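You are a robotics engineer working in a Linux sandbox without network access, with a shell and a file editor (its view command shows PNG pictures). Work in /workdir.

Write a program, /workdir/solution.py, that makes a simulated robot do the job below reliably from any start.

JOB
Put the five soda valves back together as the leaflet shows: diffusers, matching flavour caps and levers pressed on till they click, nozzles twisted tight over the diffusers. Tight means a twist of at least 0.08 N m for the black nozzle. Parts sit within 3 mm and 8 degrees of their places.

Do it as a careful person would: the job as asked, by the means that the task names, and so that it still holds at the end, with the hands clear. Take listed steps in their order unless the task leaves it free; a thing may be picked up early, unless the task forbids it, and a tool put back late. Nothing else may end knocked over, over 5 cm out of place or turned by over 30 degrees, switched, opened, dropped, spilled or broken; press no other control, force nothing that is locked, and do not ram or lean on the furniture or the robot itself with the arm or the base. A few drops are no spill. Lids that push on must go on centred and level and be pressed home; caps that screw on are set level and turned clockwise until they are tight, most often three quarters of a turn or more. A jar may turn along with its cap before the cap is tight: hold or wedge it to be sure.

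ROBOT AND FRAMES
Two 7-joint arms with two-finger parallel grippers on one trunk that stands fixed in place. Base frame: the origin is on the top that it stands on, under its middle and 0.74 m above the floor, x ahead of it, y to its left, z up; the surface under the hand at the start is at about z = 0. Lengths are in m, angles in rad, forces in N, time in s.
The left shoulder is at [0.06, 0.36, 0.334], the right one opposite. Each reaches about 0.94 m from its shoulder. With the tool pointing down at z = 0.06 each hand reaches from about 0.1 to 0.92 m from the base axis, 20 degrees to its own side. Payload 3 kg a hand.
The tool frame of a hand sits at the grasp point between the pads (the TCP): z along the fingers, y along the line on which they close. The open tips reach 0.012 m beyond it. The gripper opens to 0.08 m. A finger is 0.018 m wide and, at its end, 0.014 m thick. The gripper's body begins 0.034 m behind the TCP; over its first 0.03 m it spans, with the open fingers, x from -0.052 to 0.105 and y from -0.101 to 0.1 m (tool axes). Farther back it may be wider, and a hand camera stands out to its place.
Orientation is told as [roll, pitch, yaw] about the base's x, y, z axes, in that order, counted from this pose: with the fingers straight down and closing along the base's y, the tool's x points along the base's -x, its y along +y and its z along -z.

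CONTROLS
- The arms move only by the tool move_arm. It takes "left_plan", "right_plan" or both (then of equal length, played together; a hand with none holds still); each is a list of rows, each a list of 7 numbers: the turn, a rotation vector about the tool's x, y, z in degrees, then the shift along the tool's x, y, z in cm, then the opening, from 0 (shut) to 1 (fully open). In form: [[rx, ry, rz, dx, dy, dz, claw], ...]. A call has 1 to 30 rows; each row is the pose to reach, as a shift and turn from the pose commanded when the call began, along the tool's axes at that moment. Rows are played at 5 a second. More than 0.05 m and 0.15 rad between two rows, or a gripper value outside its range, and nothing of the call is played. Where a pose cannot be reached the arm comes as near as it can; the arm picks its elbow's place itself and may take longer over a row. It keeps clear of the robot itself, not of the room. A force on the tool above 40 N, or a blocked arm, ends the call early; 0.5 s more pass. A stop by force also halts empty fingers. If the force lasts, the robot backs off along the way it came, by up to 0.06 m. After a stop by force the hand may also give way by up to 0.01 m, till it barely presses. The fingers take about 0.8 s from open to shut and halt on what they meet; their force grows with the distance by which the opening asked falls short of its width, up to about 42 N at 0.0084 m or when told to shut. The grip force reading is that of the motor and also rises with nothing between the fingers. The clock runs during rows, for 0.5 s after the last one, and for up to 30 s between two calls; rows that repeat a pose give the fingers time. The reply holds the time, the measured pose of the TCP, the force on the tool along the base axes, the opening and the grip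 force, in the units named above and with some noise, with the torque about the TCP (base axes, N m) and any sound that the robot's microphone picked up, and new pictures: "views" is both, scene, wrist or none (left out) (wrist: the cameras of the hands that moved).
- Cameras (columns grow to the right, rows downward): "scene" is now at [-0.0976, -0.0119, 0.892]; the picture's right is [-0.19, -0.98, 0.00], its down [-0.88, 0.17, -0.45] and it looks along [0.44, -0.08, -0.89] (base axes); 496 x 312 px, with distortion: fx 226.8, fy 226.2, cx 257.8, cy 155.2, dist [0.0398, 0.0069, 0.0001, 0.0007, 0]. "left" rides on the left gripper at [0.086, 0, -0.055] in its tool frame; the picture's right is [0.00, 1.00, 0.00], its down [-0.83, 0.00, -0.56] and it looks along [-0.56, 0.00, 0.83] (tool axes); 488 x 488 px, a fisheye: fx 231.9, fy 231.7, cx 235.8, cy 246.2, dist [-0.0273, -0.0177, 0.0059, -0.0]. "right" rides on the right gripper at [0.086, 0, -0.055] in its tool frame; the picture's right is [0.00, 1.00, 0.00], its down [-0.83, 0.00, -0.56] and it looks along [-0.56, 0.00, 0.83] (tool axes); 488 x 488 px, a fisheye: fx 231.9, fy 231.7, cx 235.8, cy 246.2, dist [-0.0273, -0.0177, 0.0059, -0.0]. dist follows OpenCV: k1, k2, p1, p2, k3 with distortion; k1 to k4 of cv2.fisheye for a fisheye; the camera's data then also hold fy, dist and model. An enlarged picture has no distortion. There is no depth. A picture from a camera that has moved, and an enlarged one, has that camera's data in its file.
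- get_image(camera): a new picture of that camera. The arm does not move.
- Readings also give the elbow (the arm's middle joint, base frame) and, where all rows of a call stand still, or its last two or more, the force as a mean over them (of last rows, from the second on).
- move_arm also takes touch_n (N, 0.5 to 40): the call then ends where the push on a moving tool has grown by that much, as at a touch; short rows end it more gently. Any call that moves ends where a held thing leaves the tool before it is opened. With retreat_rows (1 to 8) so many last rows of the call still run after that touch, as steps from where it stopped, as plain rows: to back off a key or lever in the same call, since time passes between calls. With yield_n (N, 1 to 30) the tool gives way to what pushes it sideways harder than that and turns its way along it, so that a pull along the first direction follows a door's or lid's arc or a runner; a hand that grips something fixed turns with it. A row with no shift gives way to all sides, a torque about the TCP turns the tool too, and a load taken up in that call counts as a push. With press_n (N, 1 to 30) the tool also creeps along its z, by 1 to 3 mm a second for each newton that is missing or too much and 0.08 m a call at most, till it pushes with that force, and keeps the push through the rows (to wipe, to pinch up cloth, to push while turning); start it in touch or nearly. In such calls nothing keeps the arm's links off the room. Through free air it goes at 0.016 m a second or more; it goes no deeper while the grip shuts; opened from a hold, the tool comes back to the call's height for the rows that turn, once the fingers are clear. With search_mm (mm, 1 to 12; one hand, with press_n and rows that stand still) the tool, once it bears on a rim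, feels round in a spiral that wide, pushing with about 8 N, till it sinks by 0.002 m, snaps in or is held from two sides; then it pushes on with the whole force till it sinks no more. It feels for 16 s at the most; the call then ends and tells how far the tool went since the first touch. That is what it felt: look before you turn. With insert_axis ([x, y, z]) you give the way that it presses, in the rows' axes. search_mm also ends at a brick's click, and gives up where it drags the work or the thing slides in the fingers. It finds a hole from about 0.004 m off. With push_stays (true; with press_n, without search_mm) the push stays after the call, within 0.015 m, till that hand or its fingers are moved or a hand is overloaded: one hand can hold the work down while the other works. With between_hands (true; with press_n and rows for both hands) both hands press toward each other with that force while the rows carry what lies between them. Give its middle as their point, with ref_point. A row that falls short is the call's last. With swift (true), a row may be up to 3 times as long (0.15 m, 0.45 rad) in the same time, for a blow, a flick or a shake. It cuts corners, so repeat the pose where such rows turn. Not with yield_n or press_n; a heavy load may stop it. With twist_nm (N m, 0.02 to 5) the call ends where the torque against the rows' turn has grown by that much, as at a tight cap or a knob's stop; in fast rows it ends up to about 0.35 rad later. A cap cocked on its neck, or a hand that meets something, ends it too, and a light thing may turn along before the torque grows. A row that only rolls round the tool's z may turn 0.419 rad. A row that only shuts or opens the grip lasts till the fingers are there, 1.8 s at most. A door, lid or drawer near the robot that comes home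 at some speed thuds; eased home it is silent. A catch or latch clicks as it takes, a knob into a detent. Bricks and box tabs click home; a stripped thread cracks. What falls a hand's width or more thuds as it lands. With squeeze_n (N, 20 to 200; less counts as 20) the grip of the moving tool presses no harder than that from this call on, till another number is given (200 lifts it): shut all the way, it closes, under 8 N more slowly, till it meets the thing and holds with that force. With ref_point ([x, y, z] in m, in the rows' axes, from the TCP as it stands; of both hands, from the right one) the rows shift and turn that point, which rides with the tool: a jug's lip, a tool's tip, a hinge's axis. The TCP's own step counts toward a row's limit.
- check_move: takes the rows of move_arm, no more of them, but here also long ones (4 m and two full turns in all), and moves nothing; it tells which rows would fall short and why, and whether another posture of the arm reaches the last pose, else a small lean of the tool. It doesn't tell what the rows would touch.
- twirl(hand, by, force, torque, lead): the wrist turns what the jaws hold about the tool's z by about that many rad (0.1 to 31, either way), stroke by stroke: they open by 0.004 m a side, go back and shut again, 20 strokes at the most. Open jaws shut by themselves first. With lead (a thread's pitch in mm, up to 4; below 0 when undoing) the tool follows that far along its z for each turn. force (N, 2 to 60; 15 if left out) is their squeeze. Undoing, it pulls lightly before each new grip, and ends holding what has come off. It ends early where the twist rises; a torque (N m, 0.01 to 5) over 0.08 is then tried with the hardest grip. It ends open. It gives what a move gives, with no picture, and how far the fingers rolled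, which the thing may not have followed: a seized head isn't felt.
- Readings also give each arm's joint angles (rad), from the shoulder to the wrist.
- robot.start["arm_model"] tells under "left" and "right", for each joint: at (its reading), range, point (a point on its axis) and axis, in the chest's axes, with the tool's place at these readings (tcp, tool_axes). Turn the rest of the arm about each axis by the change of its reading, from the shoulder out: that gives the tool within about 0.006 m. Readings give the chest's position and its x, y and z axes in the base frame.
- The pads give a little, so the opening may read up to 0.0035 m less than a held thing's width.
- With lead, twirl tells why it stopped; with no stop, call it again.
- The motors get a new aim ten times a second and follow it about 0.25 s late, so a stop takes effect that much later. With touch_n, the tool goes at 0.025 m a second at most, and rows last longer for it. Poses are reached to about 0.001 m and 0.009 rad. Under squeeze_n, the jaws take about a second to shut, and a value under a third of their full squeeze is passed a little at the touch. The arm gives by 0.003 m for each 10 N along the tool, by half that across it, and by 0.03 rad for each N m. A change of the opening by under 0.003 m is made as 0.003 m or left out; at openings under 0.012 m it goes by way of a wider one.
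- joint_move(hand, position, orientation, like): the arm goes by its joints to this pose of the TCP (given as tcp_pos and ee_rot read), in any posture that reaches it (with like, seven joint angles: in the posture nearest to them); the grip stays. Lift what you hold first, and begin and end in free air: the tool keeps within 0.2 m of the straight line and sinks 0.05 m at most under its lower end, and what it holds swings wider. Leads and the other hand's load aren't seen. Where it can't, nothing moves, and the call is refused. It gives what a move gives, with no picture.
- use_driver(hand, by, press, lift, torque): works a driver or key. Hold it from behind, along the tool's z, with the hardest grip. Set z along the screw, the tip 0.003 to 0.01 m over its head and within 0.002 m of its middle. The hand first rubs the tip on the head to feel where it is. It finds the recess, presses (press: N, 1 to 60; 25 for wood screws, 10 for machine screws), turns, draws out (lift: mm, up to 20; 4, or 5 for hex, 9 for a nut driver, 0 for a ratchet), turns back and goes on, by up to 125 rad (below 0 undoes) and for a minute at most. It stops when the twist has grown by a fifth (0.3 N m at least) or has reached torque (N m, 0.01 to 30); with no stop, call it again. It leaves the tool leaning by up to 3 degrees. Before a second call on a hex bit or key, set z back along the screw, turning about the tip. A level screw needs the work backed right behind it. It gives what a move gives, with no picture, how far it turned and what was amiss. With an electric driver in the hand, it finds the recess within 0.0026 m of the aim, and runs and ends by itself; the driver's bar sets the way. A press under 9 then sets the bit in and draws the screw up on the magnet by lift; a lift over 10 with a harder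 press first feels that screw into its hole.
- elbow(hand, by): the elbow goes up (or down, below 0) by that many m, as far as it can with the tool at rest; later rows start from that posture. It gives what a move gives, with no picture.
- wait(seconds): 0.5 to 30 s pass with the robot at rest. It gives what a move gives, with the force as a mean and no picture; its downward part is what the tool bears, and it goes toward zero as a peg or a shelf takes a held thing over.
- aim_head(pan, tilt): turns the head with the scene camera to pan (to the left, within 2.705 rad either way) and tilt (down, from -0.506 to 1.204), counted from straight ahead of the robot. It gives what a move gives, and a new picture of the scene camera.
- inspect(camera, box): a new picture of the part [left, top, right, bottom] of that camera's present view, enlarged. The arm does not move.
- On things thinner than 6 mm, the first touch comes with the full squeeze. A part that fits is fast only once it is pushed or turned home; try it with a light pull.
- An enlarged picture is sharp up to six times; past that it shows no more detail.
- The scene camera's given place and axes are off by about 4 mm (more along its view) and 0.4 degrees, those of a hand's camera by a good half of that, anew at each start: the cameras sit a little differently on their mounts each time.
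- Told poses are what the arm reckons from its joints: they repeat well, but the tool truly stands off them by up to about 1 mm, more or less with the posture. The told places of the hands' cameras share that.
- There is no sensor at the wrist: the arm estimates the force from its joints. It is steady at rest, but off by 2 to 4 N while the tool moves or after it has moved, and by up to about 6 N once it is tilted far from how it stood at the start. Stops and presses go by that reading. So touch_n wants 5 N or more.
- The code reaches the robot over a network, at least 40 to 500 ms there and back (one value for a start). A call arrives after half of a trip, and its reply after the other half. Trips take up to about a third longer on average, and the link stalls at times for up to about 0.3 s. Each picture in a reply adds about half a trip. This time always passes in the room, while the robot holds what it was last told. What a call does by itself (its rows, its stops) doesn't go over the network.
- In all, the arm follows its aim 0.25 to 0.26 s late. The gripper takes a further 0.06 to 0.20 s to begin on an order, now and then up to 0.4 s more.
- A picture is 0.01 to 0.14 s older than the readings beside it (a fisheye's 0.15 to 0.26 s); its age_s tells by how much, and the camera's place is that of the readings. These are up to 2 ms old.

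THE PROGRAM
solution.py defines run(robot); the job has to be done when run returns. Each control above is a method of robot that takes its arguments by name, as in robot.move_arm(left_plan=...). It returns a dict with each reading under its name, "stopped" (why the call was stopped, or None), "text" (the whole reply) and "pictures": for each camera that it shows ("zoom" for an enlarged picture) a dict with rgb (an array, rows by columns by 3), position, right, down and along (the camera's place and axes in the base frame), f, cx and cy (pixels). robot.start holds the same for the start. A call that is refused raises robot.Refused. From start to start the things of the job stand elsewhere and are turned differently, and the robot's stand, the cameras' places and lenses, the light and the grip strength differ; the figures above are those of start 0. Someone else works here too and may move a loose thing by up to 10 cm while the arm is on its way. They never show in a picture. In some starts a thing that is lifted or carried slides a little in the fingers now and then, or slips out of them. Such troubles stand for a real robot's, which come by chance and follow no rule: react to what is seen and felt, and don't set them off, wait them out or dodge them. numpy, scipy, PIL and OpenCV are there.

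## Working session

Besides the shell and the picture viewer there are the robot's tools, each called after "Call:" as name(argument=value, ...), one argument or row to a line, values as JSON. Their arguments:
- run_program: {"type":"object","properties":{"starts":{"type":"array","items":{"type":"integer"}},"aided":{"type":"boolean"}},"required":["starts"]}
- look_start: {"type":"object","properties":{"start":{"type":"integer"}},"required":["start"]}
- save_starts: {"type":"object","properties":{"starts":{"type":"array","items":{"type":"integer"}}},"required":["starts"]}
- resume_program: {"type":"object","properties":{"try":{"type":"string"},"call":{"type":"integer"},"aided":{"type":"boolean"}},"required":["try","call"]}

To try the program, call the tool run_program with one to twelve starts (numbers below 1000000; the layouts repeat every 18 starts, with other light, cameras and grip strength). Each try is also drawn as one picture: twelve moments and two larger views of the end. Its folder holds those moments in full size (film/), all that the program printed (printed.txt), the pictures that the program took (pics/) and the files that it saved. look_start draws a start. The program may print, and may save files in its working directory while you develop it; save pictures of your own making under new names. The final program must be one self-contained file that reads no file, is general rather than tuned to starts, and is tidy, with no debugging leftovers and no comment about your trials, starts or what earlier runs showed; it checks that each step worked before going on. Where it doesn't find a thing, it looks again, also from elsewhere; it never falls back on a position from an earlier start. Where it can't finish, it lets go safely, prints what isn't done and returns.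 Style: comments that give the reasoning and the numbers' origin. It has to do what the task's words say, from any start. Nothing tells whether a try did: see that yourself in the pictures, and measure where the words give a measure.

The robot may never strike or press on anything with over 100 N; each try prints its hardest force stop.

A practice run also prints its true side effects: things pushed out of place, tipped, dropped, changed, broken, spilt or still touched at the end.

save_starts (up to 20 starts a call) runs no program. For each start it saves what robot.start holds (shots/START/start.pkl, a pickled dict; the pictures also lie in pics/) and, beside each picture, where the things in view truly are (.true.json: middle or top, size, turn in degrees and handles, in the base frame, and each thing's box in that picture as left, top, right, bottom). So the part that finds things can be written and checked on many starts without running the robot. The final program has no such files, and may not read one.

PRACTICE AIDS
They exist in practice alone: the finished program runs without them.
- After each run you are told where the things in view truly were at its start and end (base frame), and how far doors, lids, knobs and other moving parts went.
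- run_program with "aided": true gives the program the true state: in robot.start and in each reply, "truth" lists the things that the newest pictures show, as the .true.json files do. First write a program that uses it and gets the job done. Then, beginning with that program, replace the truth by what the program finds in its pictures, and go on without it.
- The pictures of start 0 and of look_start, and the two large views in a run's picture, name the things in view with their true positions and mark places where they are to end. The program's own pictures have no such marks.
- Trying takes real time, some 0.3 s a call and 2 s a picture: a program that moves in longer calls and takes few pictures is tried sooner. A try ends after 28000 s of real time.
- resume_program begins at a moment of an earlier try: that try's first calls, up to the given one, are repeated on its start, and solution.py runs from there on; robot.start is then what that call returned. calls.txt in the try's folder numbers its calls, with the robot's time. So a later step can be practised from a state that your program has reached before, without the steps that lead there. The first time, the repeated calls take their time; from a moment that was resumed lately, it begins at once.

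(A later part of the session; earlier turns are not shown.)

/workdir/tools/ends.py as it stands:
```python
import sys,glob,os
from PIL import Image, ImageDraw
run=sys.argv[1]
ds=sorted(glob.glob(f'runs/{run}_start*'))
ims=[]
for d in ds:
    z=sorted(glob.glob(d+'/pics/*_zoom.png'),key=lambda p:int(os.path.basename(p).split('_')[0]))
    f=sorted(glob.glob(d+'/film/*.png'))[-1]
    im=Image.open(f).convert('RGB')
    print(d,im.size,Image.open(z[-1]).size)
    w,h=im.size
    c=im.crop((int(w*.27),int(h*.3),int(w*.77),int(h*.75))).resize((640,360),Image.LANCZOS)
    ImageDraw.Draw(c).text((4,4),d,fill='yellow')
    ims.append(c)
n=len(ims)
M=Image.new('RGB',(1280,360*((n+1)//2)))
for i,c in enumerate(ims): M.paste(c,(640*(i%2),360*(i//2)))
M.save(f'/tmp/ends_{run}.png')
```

View /tmp/ends_041.png

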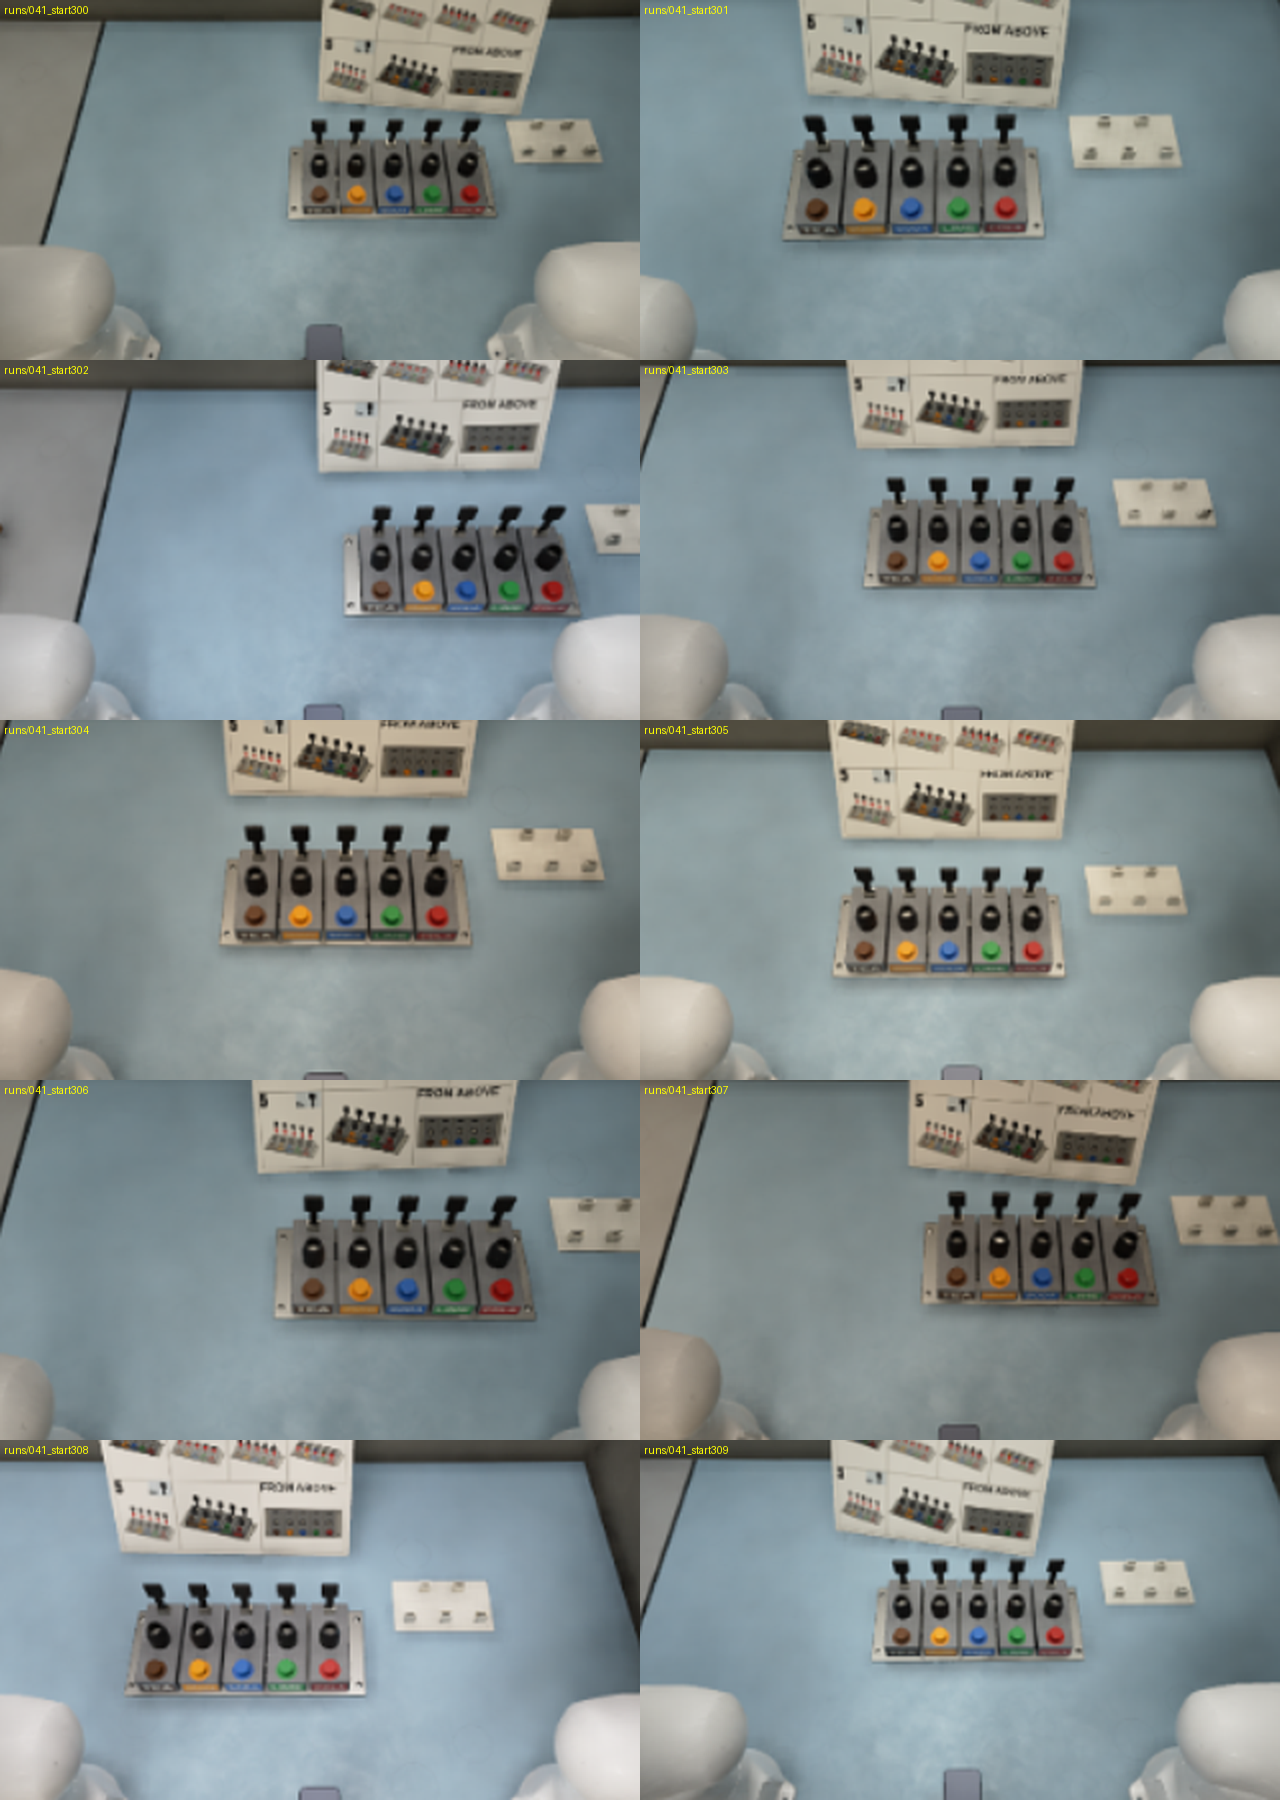

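Call:
run_program(
  starts=[310,311,312,313,314,315,316,317],
)

```text
start 310: the program ran to its end; ended at 1189 s after 738 calls; force stops 0; side effects: none; picture: runs/042_start310/film.png
truly, at the start (base frame, m): white diffuser middle [0.64, 0.085, 0.011], turned -173.0 degrees; white diffuser middle [0.235, -0.093, 0.011], turned -102.0 degrees; white diffuser middle [0.193, 0.033, 0.011], turned -23.0 degrees; white diffuser middle [0.159, -0.061, 0.011], turned 81.0 degrees; white diffuser middle [0.483, -0.04, 0.011], turned 13.0 degrees; black nozzle middle [0.19, 0.125, 0.022], turned 0.0 degrees; black nozzle middle [0.11, -0.089, 0.022], turned 179.0 degrees; black nozzle middle [0.473, -0.12, 0.022], turned -60.0 degrees; black nozzle middle [0.462, 0.06, 0.022], turned -104.0 degrees; black nozzle middle [0.287, 0.117, 0.022], turned 132.0 degrees; brown flavour cap middle [0.586, -0.554, 0.009], turned -99.0 degrees; orange flavour cap middle [0.655, -0.473, 0.009], turned -107.0 degrees; blue flavour cap middle [0.263, -0.136, 0.009], turned 124.0 degrees; green flavour cap middle [0.272, -0.458, 0.009], turned -179.0 degrees; cup lever middle [0.425, -0.405, 0.05], turned -90.0 degrees; cup lever middle [0.425, -0.465, 0.05], turned -90.0 degrees
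truly, at the end (base frame, m): white diffuser middle [0.365, -0.198, 0.067], turned -92.0 degrees; white diffuser middle [0.365, -0.266, 0.067], turned -63.0 degrees; black nozzle middle [0.365, 0.006, 0.072], turned -150.0 degrees; black nozzle middle [0.365, -0.198, 0.072], turned -77.0 degrees; black nozzle middle [0.365, -0.062, 0.072], turned -169.0 degrees; black nozzle middle [0.365, -0.13, 0.072], turned -69.0 degrees; black nozzle middle [0.365, -0.266, 0.072], turned -38.0 degrees; brown flavour cap middle [0.313, 0.006, 0.059], turned -124.0 degrees; orange flavour cap middle [0.313, -0.062, 0.059], turned -157.0 degrees; blue flavour cap middle [0.313, -0.13, 0.059], turned 123.0 degrees; green flavour cap middle [0.313, -0.198, 0.059], turned 61.0 degrees; red flavour cap middle [0.313, -0.266, 0.059], turned 45.0 degrees; cup lever middle [0.417, -0.198, 0.094], turned -90.0 degrees; cup lever middle [0.417, -0.266, 0.094], turned -90.0 degrees; cup lever middle [0.417, 0.006, 0.094], turned -90.0 degrees; cup lever middle [0.417, -0.062, 0.094], turned -90.0 degrees

start 311: the program ran to its end; ended at 1273 s after 754 calls; force stops 0; side effects: none; picture: runs/042_start311/film.png
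truly, at the start (base frame, m): white diffuser middle [0.484, 0.051, 0.011], turned -58.0 degrees; white diffuser middle [0.263, 0.199, 0.011], turned 179.0 degrees; white diffuser middle [0.35, 0.261, 0.011], turned 47.0 degrees; white diffuser middle [0.162, 0.019, 0.011], turned 170.0 degrees; white diffuser middle [0.216, 0.306, 0.011], turned -89.0 degrees; black nozzle middle [0.187, -0.063, 0.022], turned -68.0 degrees; black nozzle middle [0.239, 0.378, 0.022], turned 179.0 degrees; black nozzle middle [0.51, -0.17, 0.022], turned 123.0 degrees; black nozzle middle [0.32, 0.364, 0.022], turned 67.0 degrees; black nozzle middle [0.452, 0.304, 0.022], turned -57.0 degrees; brown flavour cap middle [0.437, -0.357, 0.009], turned 164.0 degrees; orange flavour cap middle [0.236, -0.151, 0.009], turned -136.0 degrees; blue flavour cap middle [0.543, -0.361, 0.009], turned -152.0 degrees; green flavour cap middle [0.18, -0.139, 0.009], turned -158.0 degrees; red flavour cap middle [0.191, -0.294, 0.009], turned 33.0 degrees; cup lever middle [0.425, -0.405, 0.05], turned -90.0 degrees
truly, at the end (base frame, m): white diffuser middle [0.365, -0.266, 0.067], turned 76.0 degrees; white diffuser middle [0.365, -0.13, 0.067], turned -160.0 degrees; white diffuser middle [0.365, -0.198, 0.067], turned -19.0 degrees; black nozzle middle [0.365, -0.13, 0.072], turned 141.0 degrees; black nozzle middle [0.365, -0.062, 0.072], turned 19.0 degrees; black nozzle middle [0.365, -0.198, 0.072], turned 12.0 degrees; black nozzle middle [0.365, -0.266, 0.072], turned -163.0 degrees; black nozzle middle [0.365, 0.006, 0.072], turned 93.0 degrees; brown flavour cap middle [0.313, 0.006, 0.059], turned -120.0 degrees; orange flavour cap middle [0.313, -0.062, 0.059], turned -135.0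 degrees; blue flavour cap middle [0.313, -0.13, 0.059], turned -152.0 degrees; green flavour cap middle [0.313, -0.198, 0.059], turned -158.0 degrees; red flavour cap middle [0.313, -0.266, 0.059], turned 153.0 degrees; cup lever middle [0.417, -0.13, 0.094], turned -90.0 degrees; cup lever middle [0.417, -0.062, 0.094], turned -90.0 degrees; cup lever middle [0.417, -0.266, 0.094], turned -90.0 degrees
Looking again: the black nozzle is not where it was

start 312: the program ran to its end; ended at 1137 s after 753 calls; force stops 0; side effects: none; picture: runs/042_start312/film.png
truly, at the start (base frame, m): white diffuser middle [0.477, 0.124, 0.011], turned 61.0 degrees; white diffuser middle [0.534, 0.226, 0.011], turned -135.0 degrees; white diffuser middle [0.46, 0.326, 0.011], turned -70.0 degrees; white diffuser middle [0.282, 0.238, 0.011], turned -173.0 degrees; white diffuser middle [0.37, 0.297, 0.011], turned 67.0 degrees; black nozzle middle [0.279, 0.299, 0.022], turned 21.0 degrees; black nozzle middle [0.55, 0.285, 0.022], turned 112.0 degrees; black nozzle middle [0.467, 0.027, 0.022], turned 58.0 degrees; black nozzle middle [0.239, 0.173, 0.022], turned 107.0 degrees; black nozzle middle [0.26, 0.039, 0.022], turned -19.0 degrees; brown flavour cap middle [0.367, -0.324, 0.009], turned -102.0 degrees; orange flavour cap middle [0.237, -0.284, 0.009], turned -153.0 degrees; blue flavour cap middle [0.457, -0.511, 0.009], turned -55.0 degrees; green flavour cap middle [0.213, -0.093, 0.009], turned 134.0 degrees; red flavour cap middle [0.174, -0.46, 0.009], turned 50.0 degrees; cup lever middle [0.425, -0.305, 0.05], turned -90.0 degrees
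truly, at the end (base frame, m): white diffuser middle [0.365, 0.038, 0.067], turned 31.0 degrees; white diffuser middle [0.365, 0.106, 0.067], turned -69.0 degrees; white diffuser middle [0.365, -0.03, 0.067], turned -81.0 degrees; black nozzle middle [0.365, -0.166, 0.072], turned 152.0 degrees; black nozzle middle [0.365, 0.106, 0.072], turned -76.0 degrees; black nozzle middle [0.365, 0.038, 0.072], turned 178.0 degrees; black nozzle middle [0.365, -0.03, 0.072], turned -87.0 degrees; black nozzle middle [0.365, -0.098, 0.072], turned 102.0 degrees; brown flavour cap middle [0.313, 0.106, 0.059], turned -118.0 degrees; orange flavour cap middle [0.313, 0.038, 0.059], turned -19.0 degrees; blue flavour cap middle [0.313, -0.03, 0.059], turned -124.0 degrees; green flavour cap middle [0.313, -0.098, 0.059], turned 134.0 degrees; red flavour cap middle [0.313, -0.166, 0.059], turned -104.0 degrees; cup lever middle [0.417, -0.166, 0.094], turned -90.0 degrees; cup lever middle [0.417, 0.106, 0.094], turned -90.0 degrees; cup lever middle [0.417, 0.038, 0.094], turned -90.0 degrees

start 313: the program ran to its end; ended at 1460 s after 912 calls; force stops 0; side effects: none; picture: runs/042_start313/film.png
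truly, at the start (base frame, m): white diffuser middle [0.251, -0.016, 0.011], turned 3.0 degrees; white diffuser middle [0.455, 0.333, 0.011], turned 75.0 degrees; white diffuser middle [0.27, 0.115, 0.011], turned 149.0 degrees; white diffuser middle [0.183, 0.333, 0.011], turned 33.0 degrees; white diffuser middle [0.506, 0.113, 0.011], turned 7.0 degrees; black nozzle middle [0.378, 0.43, 0.022], turned -35.0 degrees; black nozzle middle [0.267, 0.379, 0.022], turned 120.0 degrees; black nozzle middle [0.163, 0.155, 0.022], turned -26.0 degrees; black nozzle middle [0.518, 0.36, 0.022], turned -65.0 degrees; black nozzle middle [0.259, 0.254, 0.022], turned -47.0 degrees; brown flavour cap middle [0.206, -0.277, 0.009], turned 138.0 degrees; orange flavour cap middle [0.266, -0.192, 0.009], turned 125.0 degrees; blue flavour cap middle [0.476, -0.163, 0.009], turned 55.0 degrees; green flavour cap middle [0.546, -0.34, 0.009], turned -22.0 degrees; red flavour cap middle [0.281, -0.293, 0.009], turned 6.0 degrees; cup lever middle [0.425, -0.305, 0.05], turned -90.0 degrees
truly, at the end (base frame, m): white diffuser middle [0.365, -0.03, 0.067], turned -177.0 degrees; white diffuser middle [0.365, -0.166, 0.067], turned 75.0 degrees; white diffuser middle [0.365, -0.098, 0.067], turned 119.0 degrees; white diffuser middle [0.365, 0.038, 0.067], turned 27.0 degrees; black nozzle middle [0.365, -0.166, 0.072], turned 126.0 degrees; black nozzle middle [0.365, -0.098, 0.072], turned -95.0 degrees; black nozzle middle [0.365, -0.03, 0.072], turned 120.0 degrees; black nozzle middle [0.365, 0.106, 0.072], turned 86.0 degrees; black nozzle middle [0.365, 0.038, 0.072], turned -171.0 degrees; brown flavour cap middle [0.313, 0.106, 0.059], turned -16.0 degrees; orange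 flavour cap middle [0.313, 0.038, 0.059], turned 124.0 degrees; blue flavour cap middle [0.313, -0.03, 0.059], turned -105.0 degrees; green flavour cap middle [0.313, -0.098, 0.059], turned 145.0 degrees; red flavour cap middle [0.313, -0.166, 0.059], turned -18.0 degrees; cup lever middle [0.417, -0.098, 0.094], turned -90.0 degrees; cup lever middle [0.417, 0.106, 0.094], turned -90.0 degrees
Looking again: the right arm does not get there
Looking again: the right arm does not get there
Looking again: the right arm does not get there

start 314: the program ran to its end; ended at 1193 s after 760 calls; force stops 0; side effects: none; picture: runs/042_start314/film.png
truly, at the start (base frame, m): white diffuser middle [0.345, 0.349, 0.011], turned -127.0 degrees; white diffuser middle [0.467, 0.115, 0.011], turned 19.0 degrees; white diffuser middle [0.434, 0.249, 0.011], turned -22.0 degrees; white diffuser middle [0.451, 0.348, 0.011], turned 166.0 degrees; white diffuser middle [0.314, 0.39, 0.011], turned -128.0 degrees; black nozzle middle [0.31, 0.222, 0.022], turned -71.0 degrees; black nozzle middle [0.266, 0.153, 0.022], turned -77.0 degrees; black nozzle middle [0.49, -0.15, 0.022], turned -136.0 degrees; black nozzle middle [0.168, 0.168, 0.022], turned 29.0 degrees; black nozzle middle [0.442, 0.194, 0.022], turned 119.0 degrees; brown flavour cap middle [0.188, -0.055, 0.009], turned 39.0 degrees; orange flavour cap middle [0.259, -0.194, 0.009], turned 93.0 degrees; blue flavour cap middle [0.098, -0.231, 0.009], turned 24.0 degrees; green flavour cap middle [0.372, -0.485, 0.009], turned 97.0 degrees; red flavour cap middle [0.252, -0.072, 0.009], turned 140.0 degrees; cup lever middle [0.425, -0.305, 0.05], turned -90.0 degrees
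truly, at the end (base frame, m): white diffuser middle [0.365, -0.166, 0.067], turned -86.0 degrees; white diffuser middle [0.365, 0.038, 0.067], turned 20.0 degrees; white diffuser middle [0.365, -0.03, 0.067], turned -93.0 degrees; white diffuser middle [0.365, -0.098, 0.067], turned -36.0 degrees; black nozzle middle [0.365, 0.106, 0.072], turned 20.0 degrees; black nozzle middle [0.365, -0.03, 0.072], turned 146.0 degrees; black nozzle middle [0.365, -0.098, 0.072], turned 100.0 degrees; black nozzle middle [0.365, 0.038, 0.072], turned 160.0 degrees; black nozzle middle [0.365, -0.166, 0.072], turned 2.0 degrees; brown flavour cap middle [0.313, 0.106, 0.059], turned 16.0 degrees; orange flavour cap middle [0.313, 0.038, 0.059], turned 82.0 degrees; blue flavour cap middle [0.313, -0.03, 0.059], turned 161.0 degrees; green flavour cap middle [0.313, -0.098, 0.059], turned 87.0 degrees; red flavour cap middle [0.313, -0.166, 0.059], turned 145.0 degrees; cup lever middle [0.417, -0.166, 0.094], turned -90.0 degrees; cup lever middle [0.417, 0.106, 0.094], turned -90.0 degrees

start 315: the program ran to its end; ended at 1201 s after 726 calls; force stops 0; side effects: none; picture: runs/042_start315/film.png
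truly, at the start (base frame, m): white diffuser middle [0.586, 0.243, 0.011], turned -104.0 degrees; white diffuser middle [0.223, 0.371, 0.011], turned -127.0 degrees; white diffuser middle [0.28, 0.372, 0.011], turned 150.0 degrees; white diffuser middle [0.301, 0.447, 0.011], turned 65.0 degrees; white diffuser middle [0.283, 0.511, 0.011], turned 135.0 degrees; black nozzle middle [0.379, 0.346, 0.022], turned -111.0 degrees; black nozzle middle [0.104, 0.122, 0.022], turned -154.0 degrees; black nozzle middle [0.476, 0.016, 0.022], turned -101.0 degrees; black nozzle middle [0.265, 0.12, 0.022], turned 47.0 degrees; black nozzle middle [0.357, 0.278, 0.022], turned -92.0 degrees; brown flavour cap middle [0.406, -0.252, 0.009], turned 47.0 degrees; orange flavour cap middle [0.194, -0.102, 0.009], turned -168.0 degrees; blue flavour cap middle [0.52, -0.274, 0.009], turned -65.0 degrees; green flavour cap middle [0.457, -0.213, 0.009], turned 19.0 degrees; red flavour cap middle [0.293, -0.313, 0.009], turned 100.0 degrees; cup lever middle [0.425, -0.305, 0.05], turned -90.0 degrees
truly, at the end (base frame, m): white diffuser middle [0.365, 0.038, 0.067], turned -164.0 degrees; black nozzle middle [0.365, -0.166, 0.072], turned -11.0 degrees; black nozzle middle [0.365, -0.098, 0.072], turned 38.0 degrees; black nozzle middle [0.365, 0.038, 0.072], turned 140.0 degrees; black nozzle middle [0.365, -0.03, 0.072], turned -85.0 degrees; black nozzle middle [0.365, 0.106, 0.072], turned 57.0 degrees; brown flavour cap middle [0.313, 0.106, 0.059], turned 132.0 degrees; orange flavour cap middle [0.313, 0.038, 0.059], turned -168.0 degrees; blue flavour cap middle [0.313, -0.03, 0.059], turned 81.0 degrees; green flavour cap middle [0.313, -0.098, 0.059], turned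 88.0 degrees; red flavour cap middle [0.313, -0.166, 0.059], turned 86.0 degrees; cup lever middle [0.417, -0.166, 0.094], turned -90.0 degrees; cup lever middle [0.417, 0.106, 0.094], turned -90.0 degrees; cup lever middle [0.417, 0.038, 0.094], turned -90.0 degrees; cup lever middle [0.417, -0.03, 0.094], turned -90.0 degrees; cup lever middle [0.417, -0.098, 0.094], turned -90.0 degrees

start 316: the program ran to its end; ended at 1370 s after 768 calls; force stops 0; side effects: none; picture: runs/042_start316/film.png
truly, at the start (base frame, m): white diffuser middle [0.294, 0.441, 0.011], turned -16.0 degrees; white diffuser middle [0.472, 0.543, 0.011], turned 139.0 degrees; white diffuser middle [0.249, 0.308, 0.011], turned 72.0 degrees; white diffuser middle [0.234, 0.216, 0.011], turned 45.0 degrees; white diffuser middle [0.546, 0.152, 0.011], turned -118.0 degrees; black nozzle middle [0.334, 0.496, 0.022], turned -29.0 degrees; black nozzle middle [0.492, 0.041, 0.022], turned 107.0 degrees; black nozzle middle [0.214, 0.382, 0.022], turned 0.0 degrees; black nozzle middle [0.506, 0.285, 0.022], turned -113.0 degrees; black nozzle middle [0.576, 0.444, 0.022], turned -15.0 degrees; brown flavour cap middle [0.497, -0.022, 0.009], turned 7.0 degrees; orange flavour cap middle [0.359, -0.217, 0.009], turned -12.0 degrees; blue flavour cap middle [0.243, -0.341, 0.009], turned -127.0 degrees; green flavour cap middle [0.213, -0.262, 0.009], turned 36.0 degrees; red flavour cap middle [0.486, -0.378, 0.009], turned 26.0 degrees; cup lever middle [0.425, -0.205, 0.05], turned -90.0 degrees
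truly, at the end (base frame, m): white diffuser middle [0.365, 0.002, 0.067], turned 119.0 degrees; white diffuser middle [0.365, 0.07, 0.067], turned 121.0 degrees; white diffuser middle [0.365, -0.066, 0.067], turned 46.0 degrees; black nozzle middle [0.365, 0.07, 0.072], turned -164.0 degrees; black nozzle middle [0.365, 0.002, 0.072], turned 50.0 degrees; black nozzle middle [0.365, 0.138, 0.072], turned -160.0 degrees; black nozzle middle [0.365, 0.206, 0.072], turned 96.0 degrees; black nozzle middle [0.365, -0.066, 0.072], turned -169.0 degrees; brown flavour cap middle [0.313, 0.206, 0.059], turned -167.0 degrees; orange flavour cap middle [0.313, 0.138, 0.059], turned -12.0 degrees; blue flavour cap middle [0.313, 0.07, 0.059], turned 17.0 degrees; green flavour cap middle [0.313, 0.002, 0.059], turned -129.0 degrees; red flavour cap middle [0.313, -0.066, 0.059], turned -60.0 degrees; cup lever middle [0.417, 0.206, 0.094], turned -90.0 degrees; cup lever middle [0.417, 0.138, 0.094], turned -90.0 degrees; cup lever middle [0.417, -0.066, 0.094], turned -89.0 degrees
Looking again: the black nozzle is not where it was

start 317: the program ran to its end; ended at 1072 s after 739 calls; force stops 0; side effects: none; picture: runs/042_start317/film.png
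truly, at the start (base frame, m): white diffuser middle [0.385, 0.278, 0.011], turned 155.0 degrees; white diffuser middle [0.258, 0.276, 0.011], turned 110.0 degrees; white diffuser middle [0.303, 0.547, 0.011], turned 126.0 degrees; white diffuser middle [0.21, 0.281, 0.011], turned -116.0 degrees; white diffuser middle [0.506, 0.113, 0.011], turned -95.0 degrees; black nozzle middle [0.408, 0.37, 0.022], turned 156.0 degrees; black nozzle middle [0.23, 0.427, 0.022], turned -78.0 degrees; black nozzle middle [0.565, 0.466, 0.022], turned -160.0 degrees; black nozzle middle [0.48, 0.282, 0.022], turned 88.0 degrees; black nozzle middle [0.504, 0.028, 0.022], turned 137.0 degrees; brown flavour cap middle [0.498, -0.083, 0.009], turned -147.0 degrees; orange flavour cap middle [0.116, -0.179, 0.009], turned -9.0 degrees; blue flavour cap middle [0.369, -0.147, 0.009], turned -98.0 degrees; green flavour cap middle [0.24, -0.094, 0.009], turned 54.0 degrees; red flavour cap middle [0.541, -0.256, 0.009], turned 112.0 degrees; cup lever middle [0.425, -0.205, 0.05], turned -90.0 degrees
truly, at the end (base frame, m): white diffuser middle [0.365, 0.002, 0.067], turned -126.0 degrees; black nozzle middle [0.365, 0.206, 0.072], turned 7.0 degrees; black nozzle middle [0.365, 0.002, 0.072], turned 102.0 degrees; black nozzle middle [0.365, -0.066, 0.072], turned -10.0 degrees; black nozzle middle [0.365, 0.07, 0.072], turned -147.0 degrees; black nozzle middle [0.365, 0.138, 0.072], turned -98.0 degrees; brown flavour cap middle [0.313, 0.206, 0.059], turned -164.0 degrees; orange flavour cap middle [0.313, 0.138, 0.059], turned 146.0 degrees; blue flavour cap middle [0.313, 0.07, 0.059], turned 163.0 degrees; green flavour cap middle [0.313, 0.002, 0.059], turned 44.0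 degrees; red flavour cap middle [0.313, -0.066, 0.059], turned -45.0 degrees; cup lever middle [0.417, -0.066, 0.094], turned -90.0 degrees; cup lever middle [0.417, 0.07, 0.094], turned -90.0 degrees; cup lever middle [0.417, 0.002, 0.094], turned -90.0 degrees; cup lever middle [0.417, 0.206, 0.094], turned -90.0 degrees; cup lever middle [0.417, 0.138, 0.094], turned -90.0 degrees
Looking again: the fingers missed the red cap
```

```bash
cd /workdir; md5sum solution.py runs/042_start310/solution.py; cat runs/04[12]_*/printed.txt | sort | uniq -c; python3 tools/ends.py 042 >/dev/null
```

```text
3f40b3512137c25ad4a1aeb8740432fd  solution.py
3f40b3512137c25ad4a1aeb8740432fd  runs/042_start310/solution.py
      1 Looking again: the black nozzle has slid to the very tips of the fingers
      3 Looking again: the black nozzle is not where it was
      1 Looking again: the fingers missed the red cap
      1 Looking again: the fingers missed the white diffuser
      1 Looking again: the left arm does not get there
      5 Looking again: the right arm does not get there
      1 Looking again: the white diffuser is not where it was
      1 Looking again: the white diffuser slipped out of the fingers
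```

View /tmp/ends_042.png

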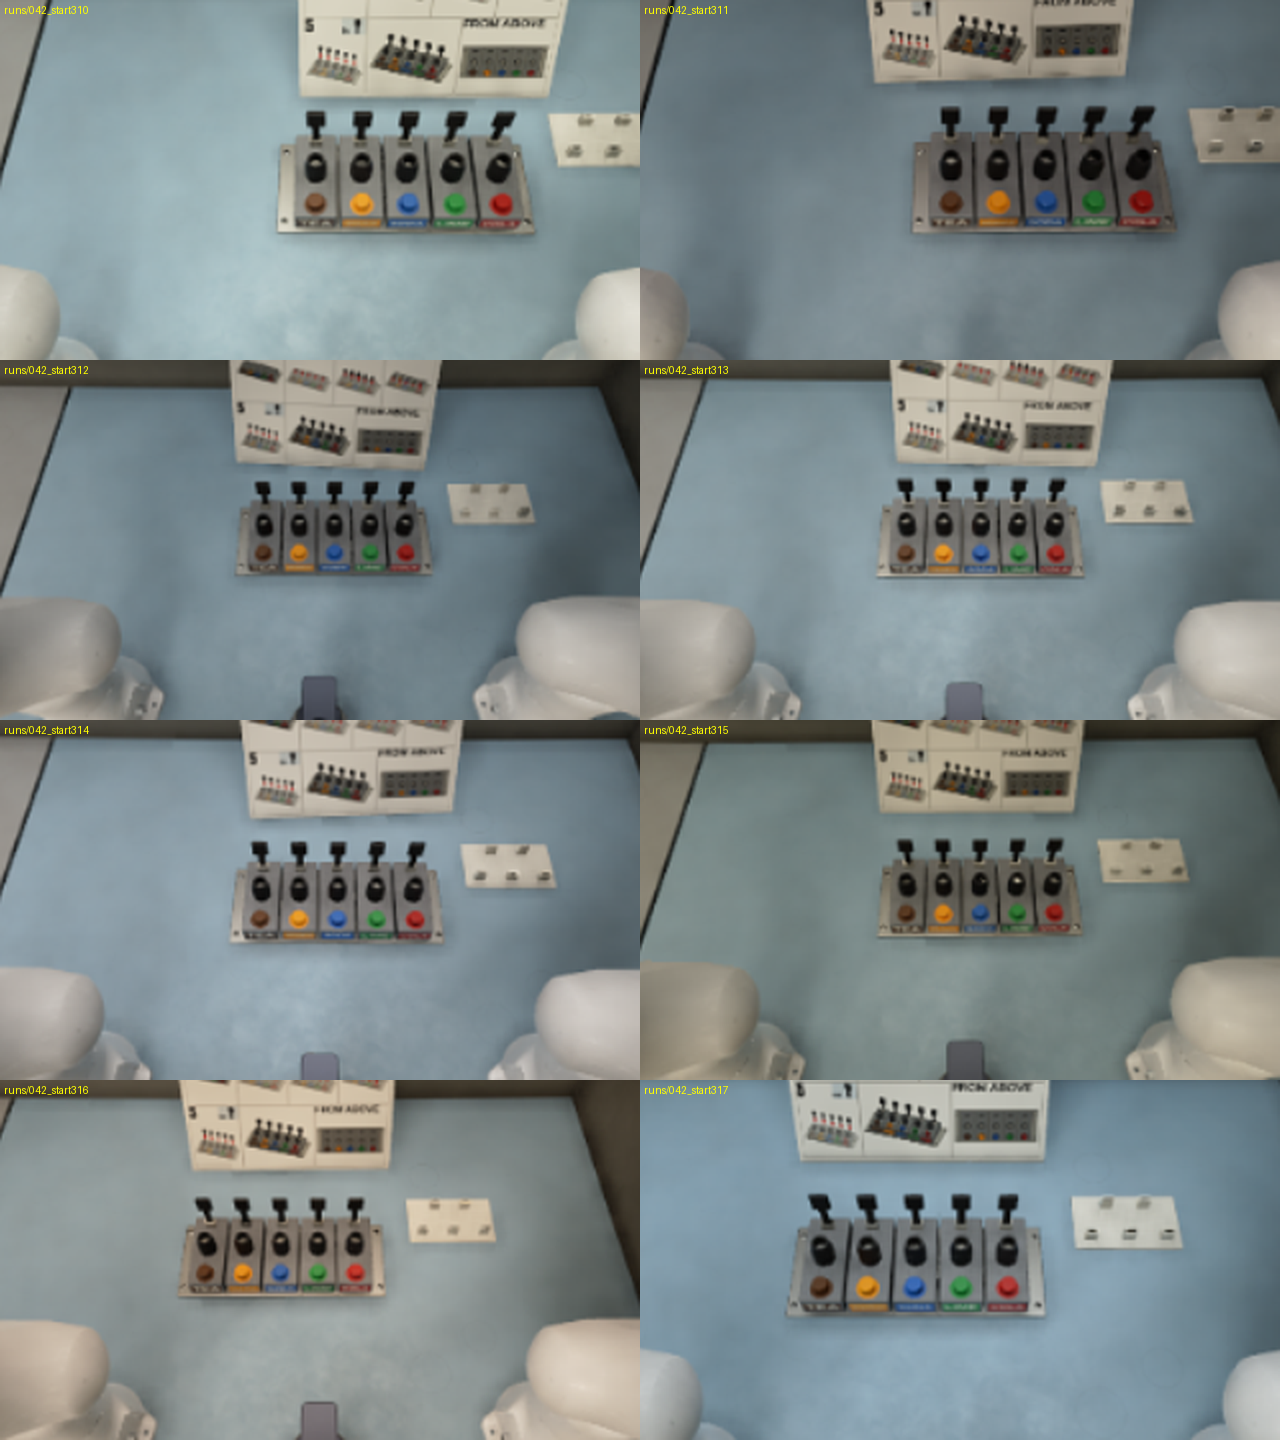

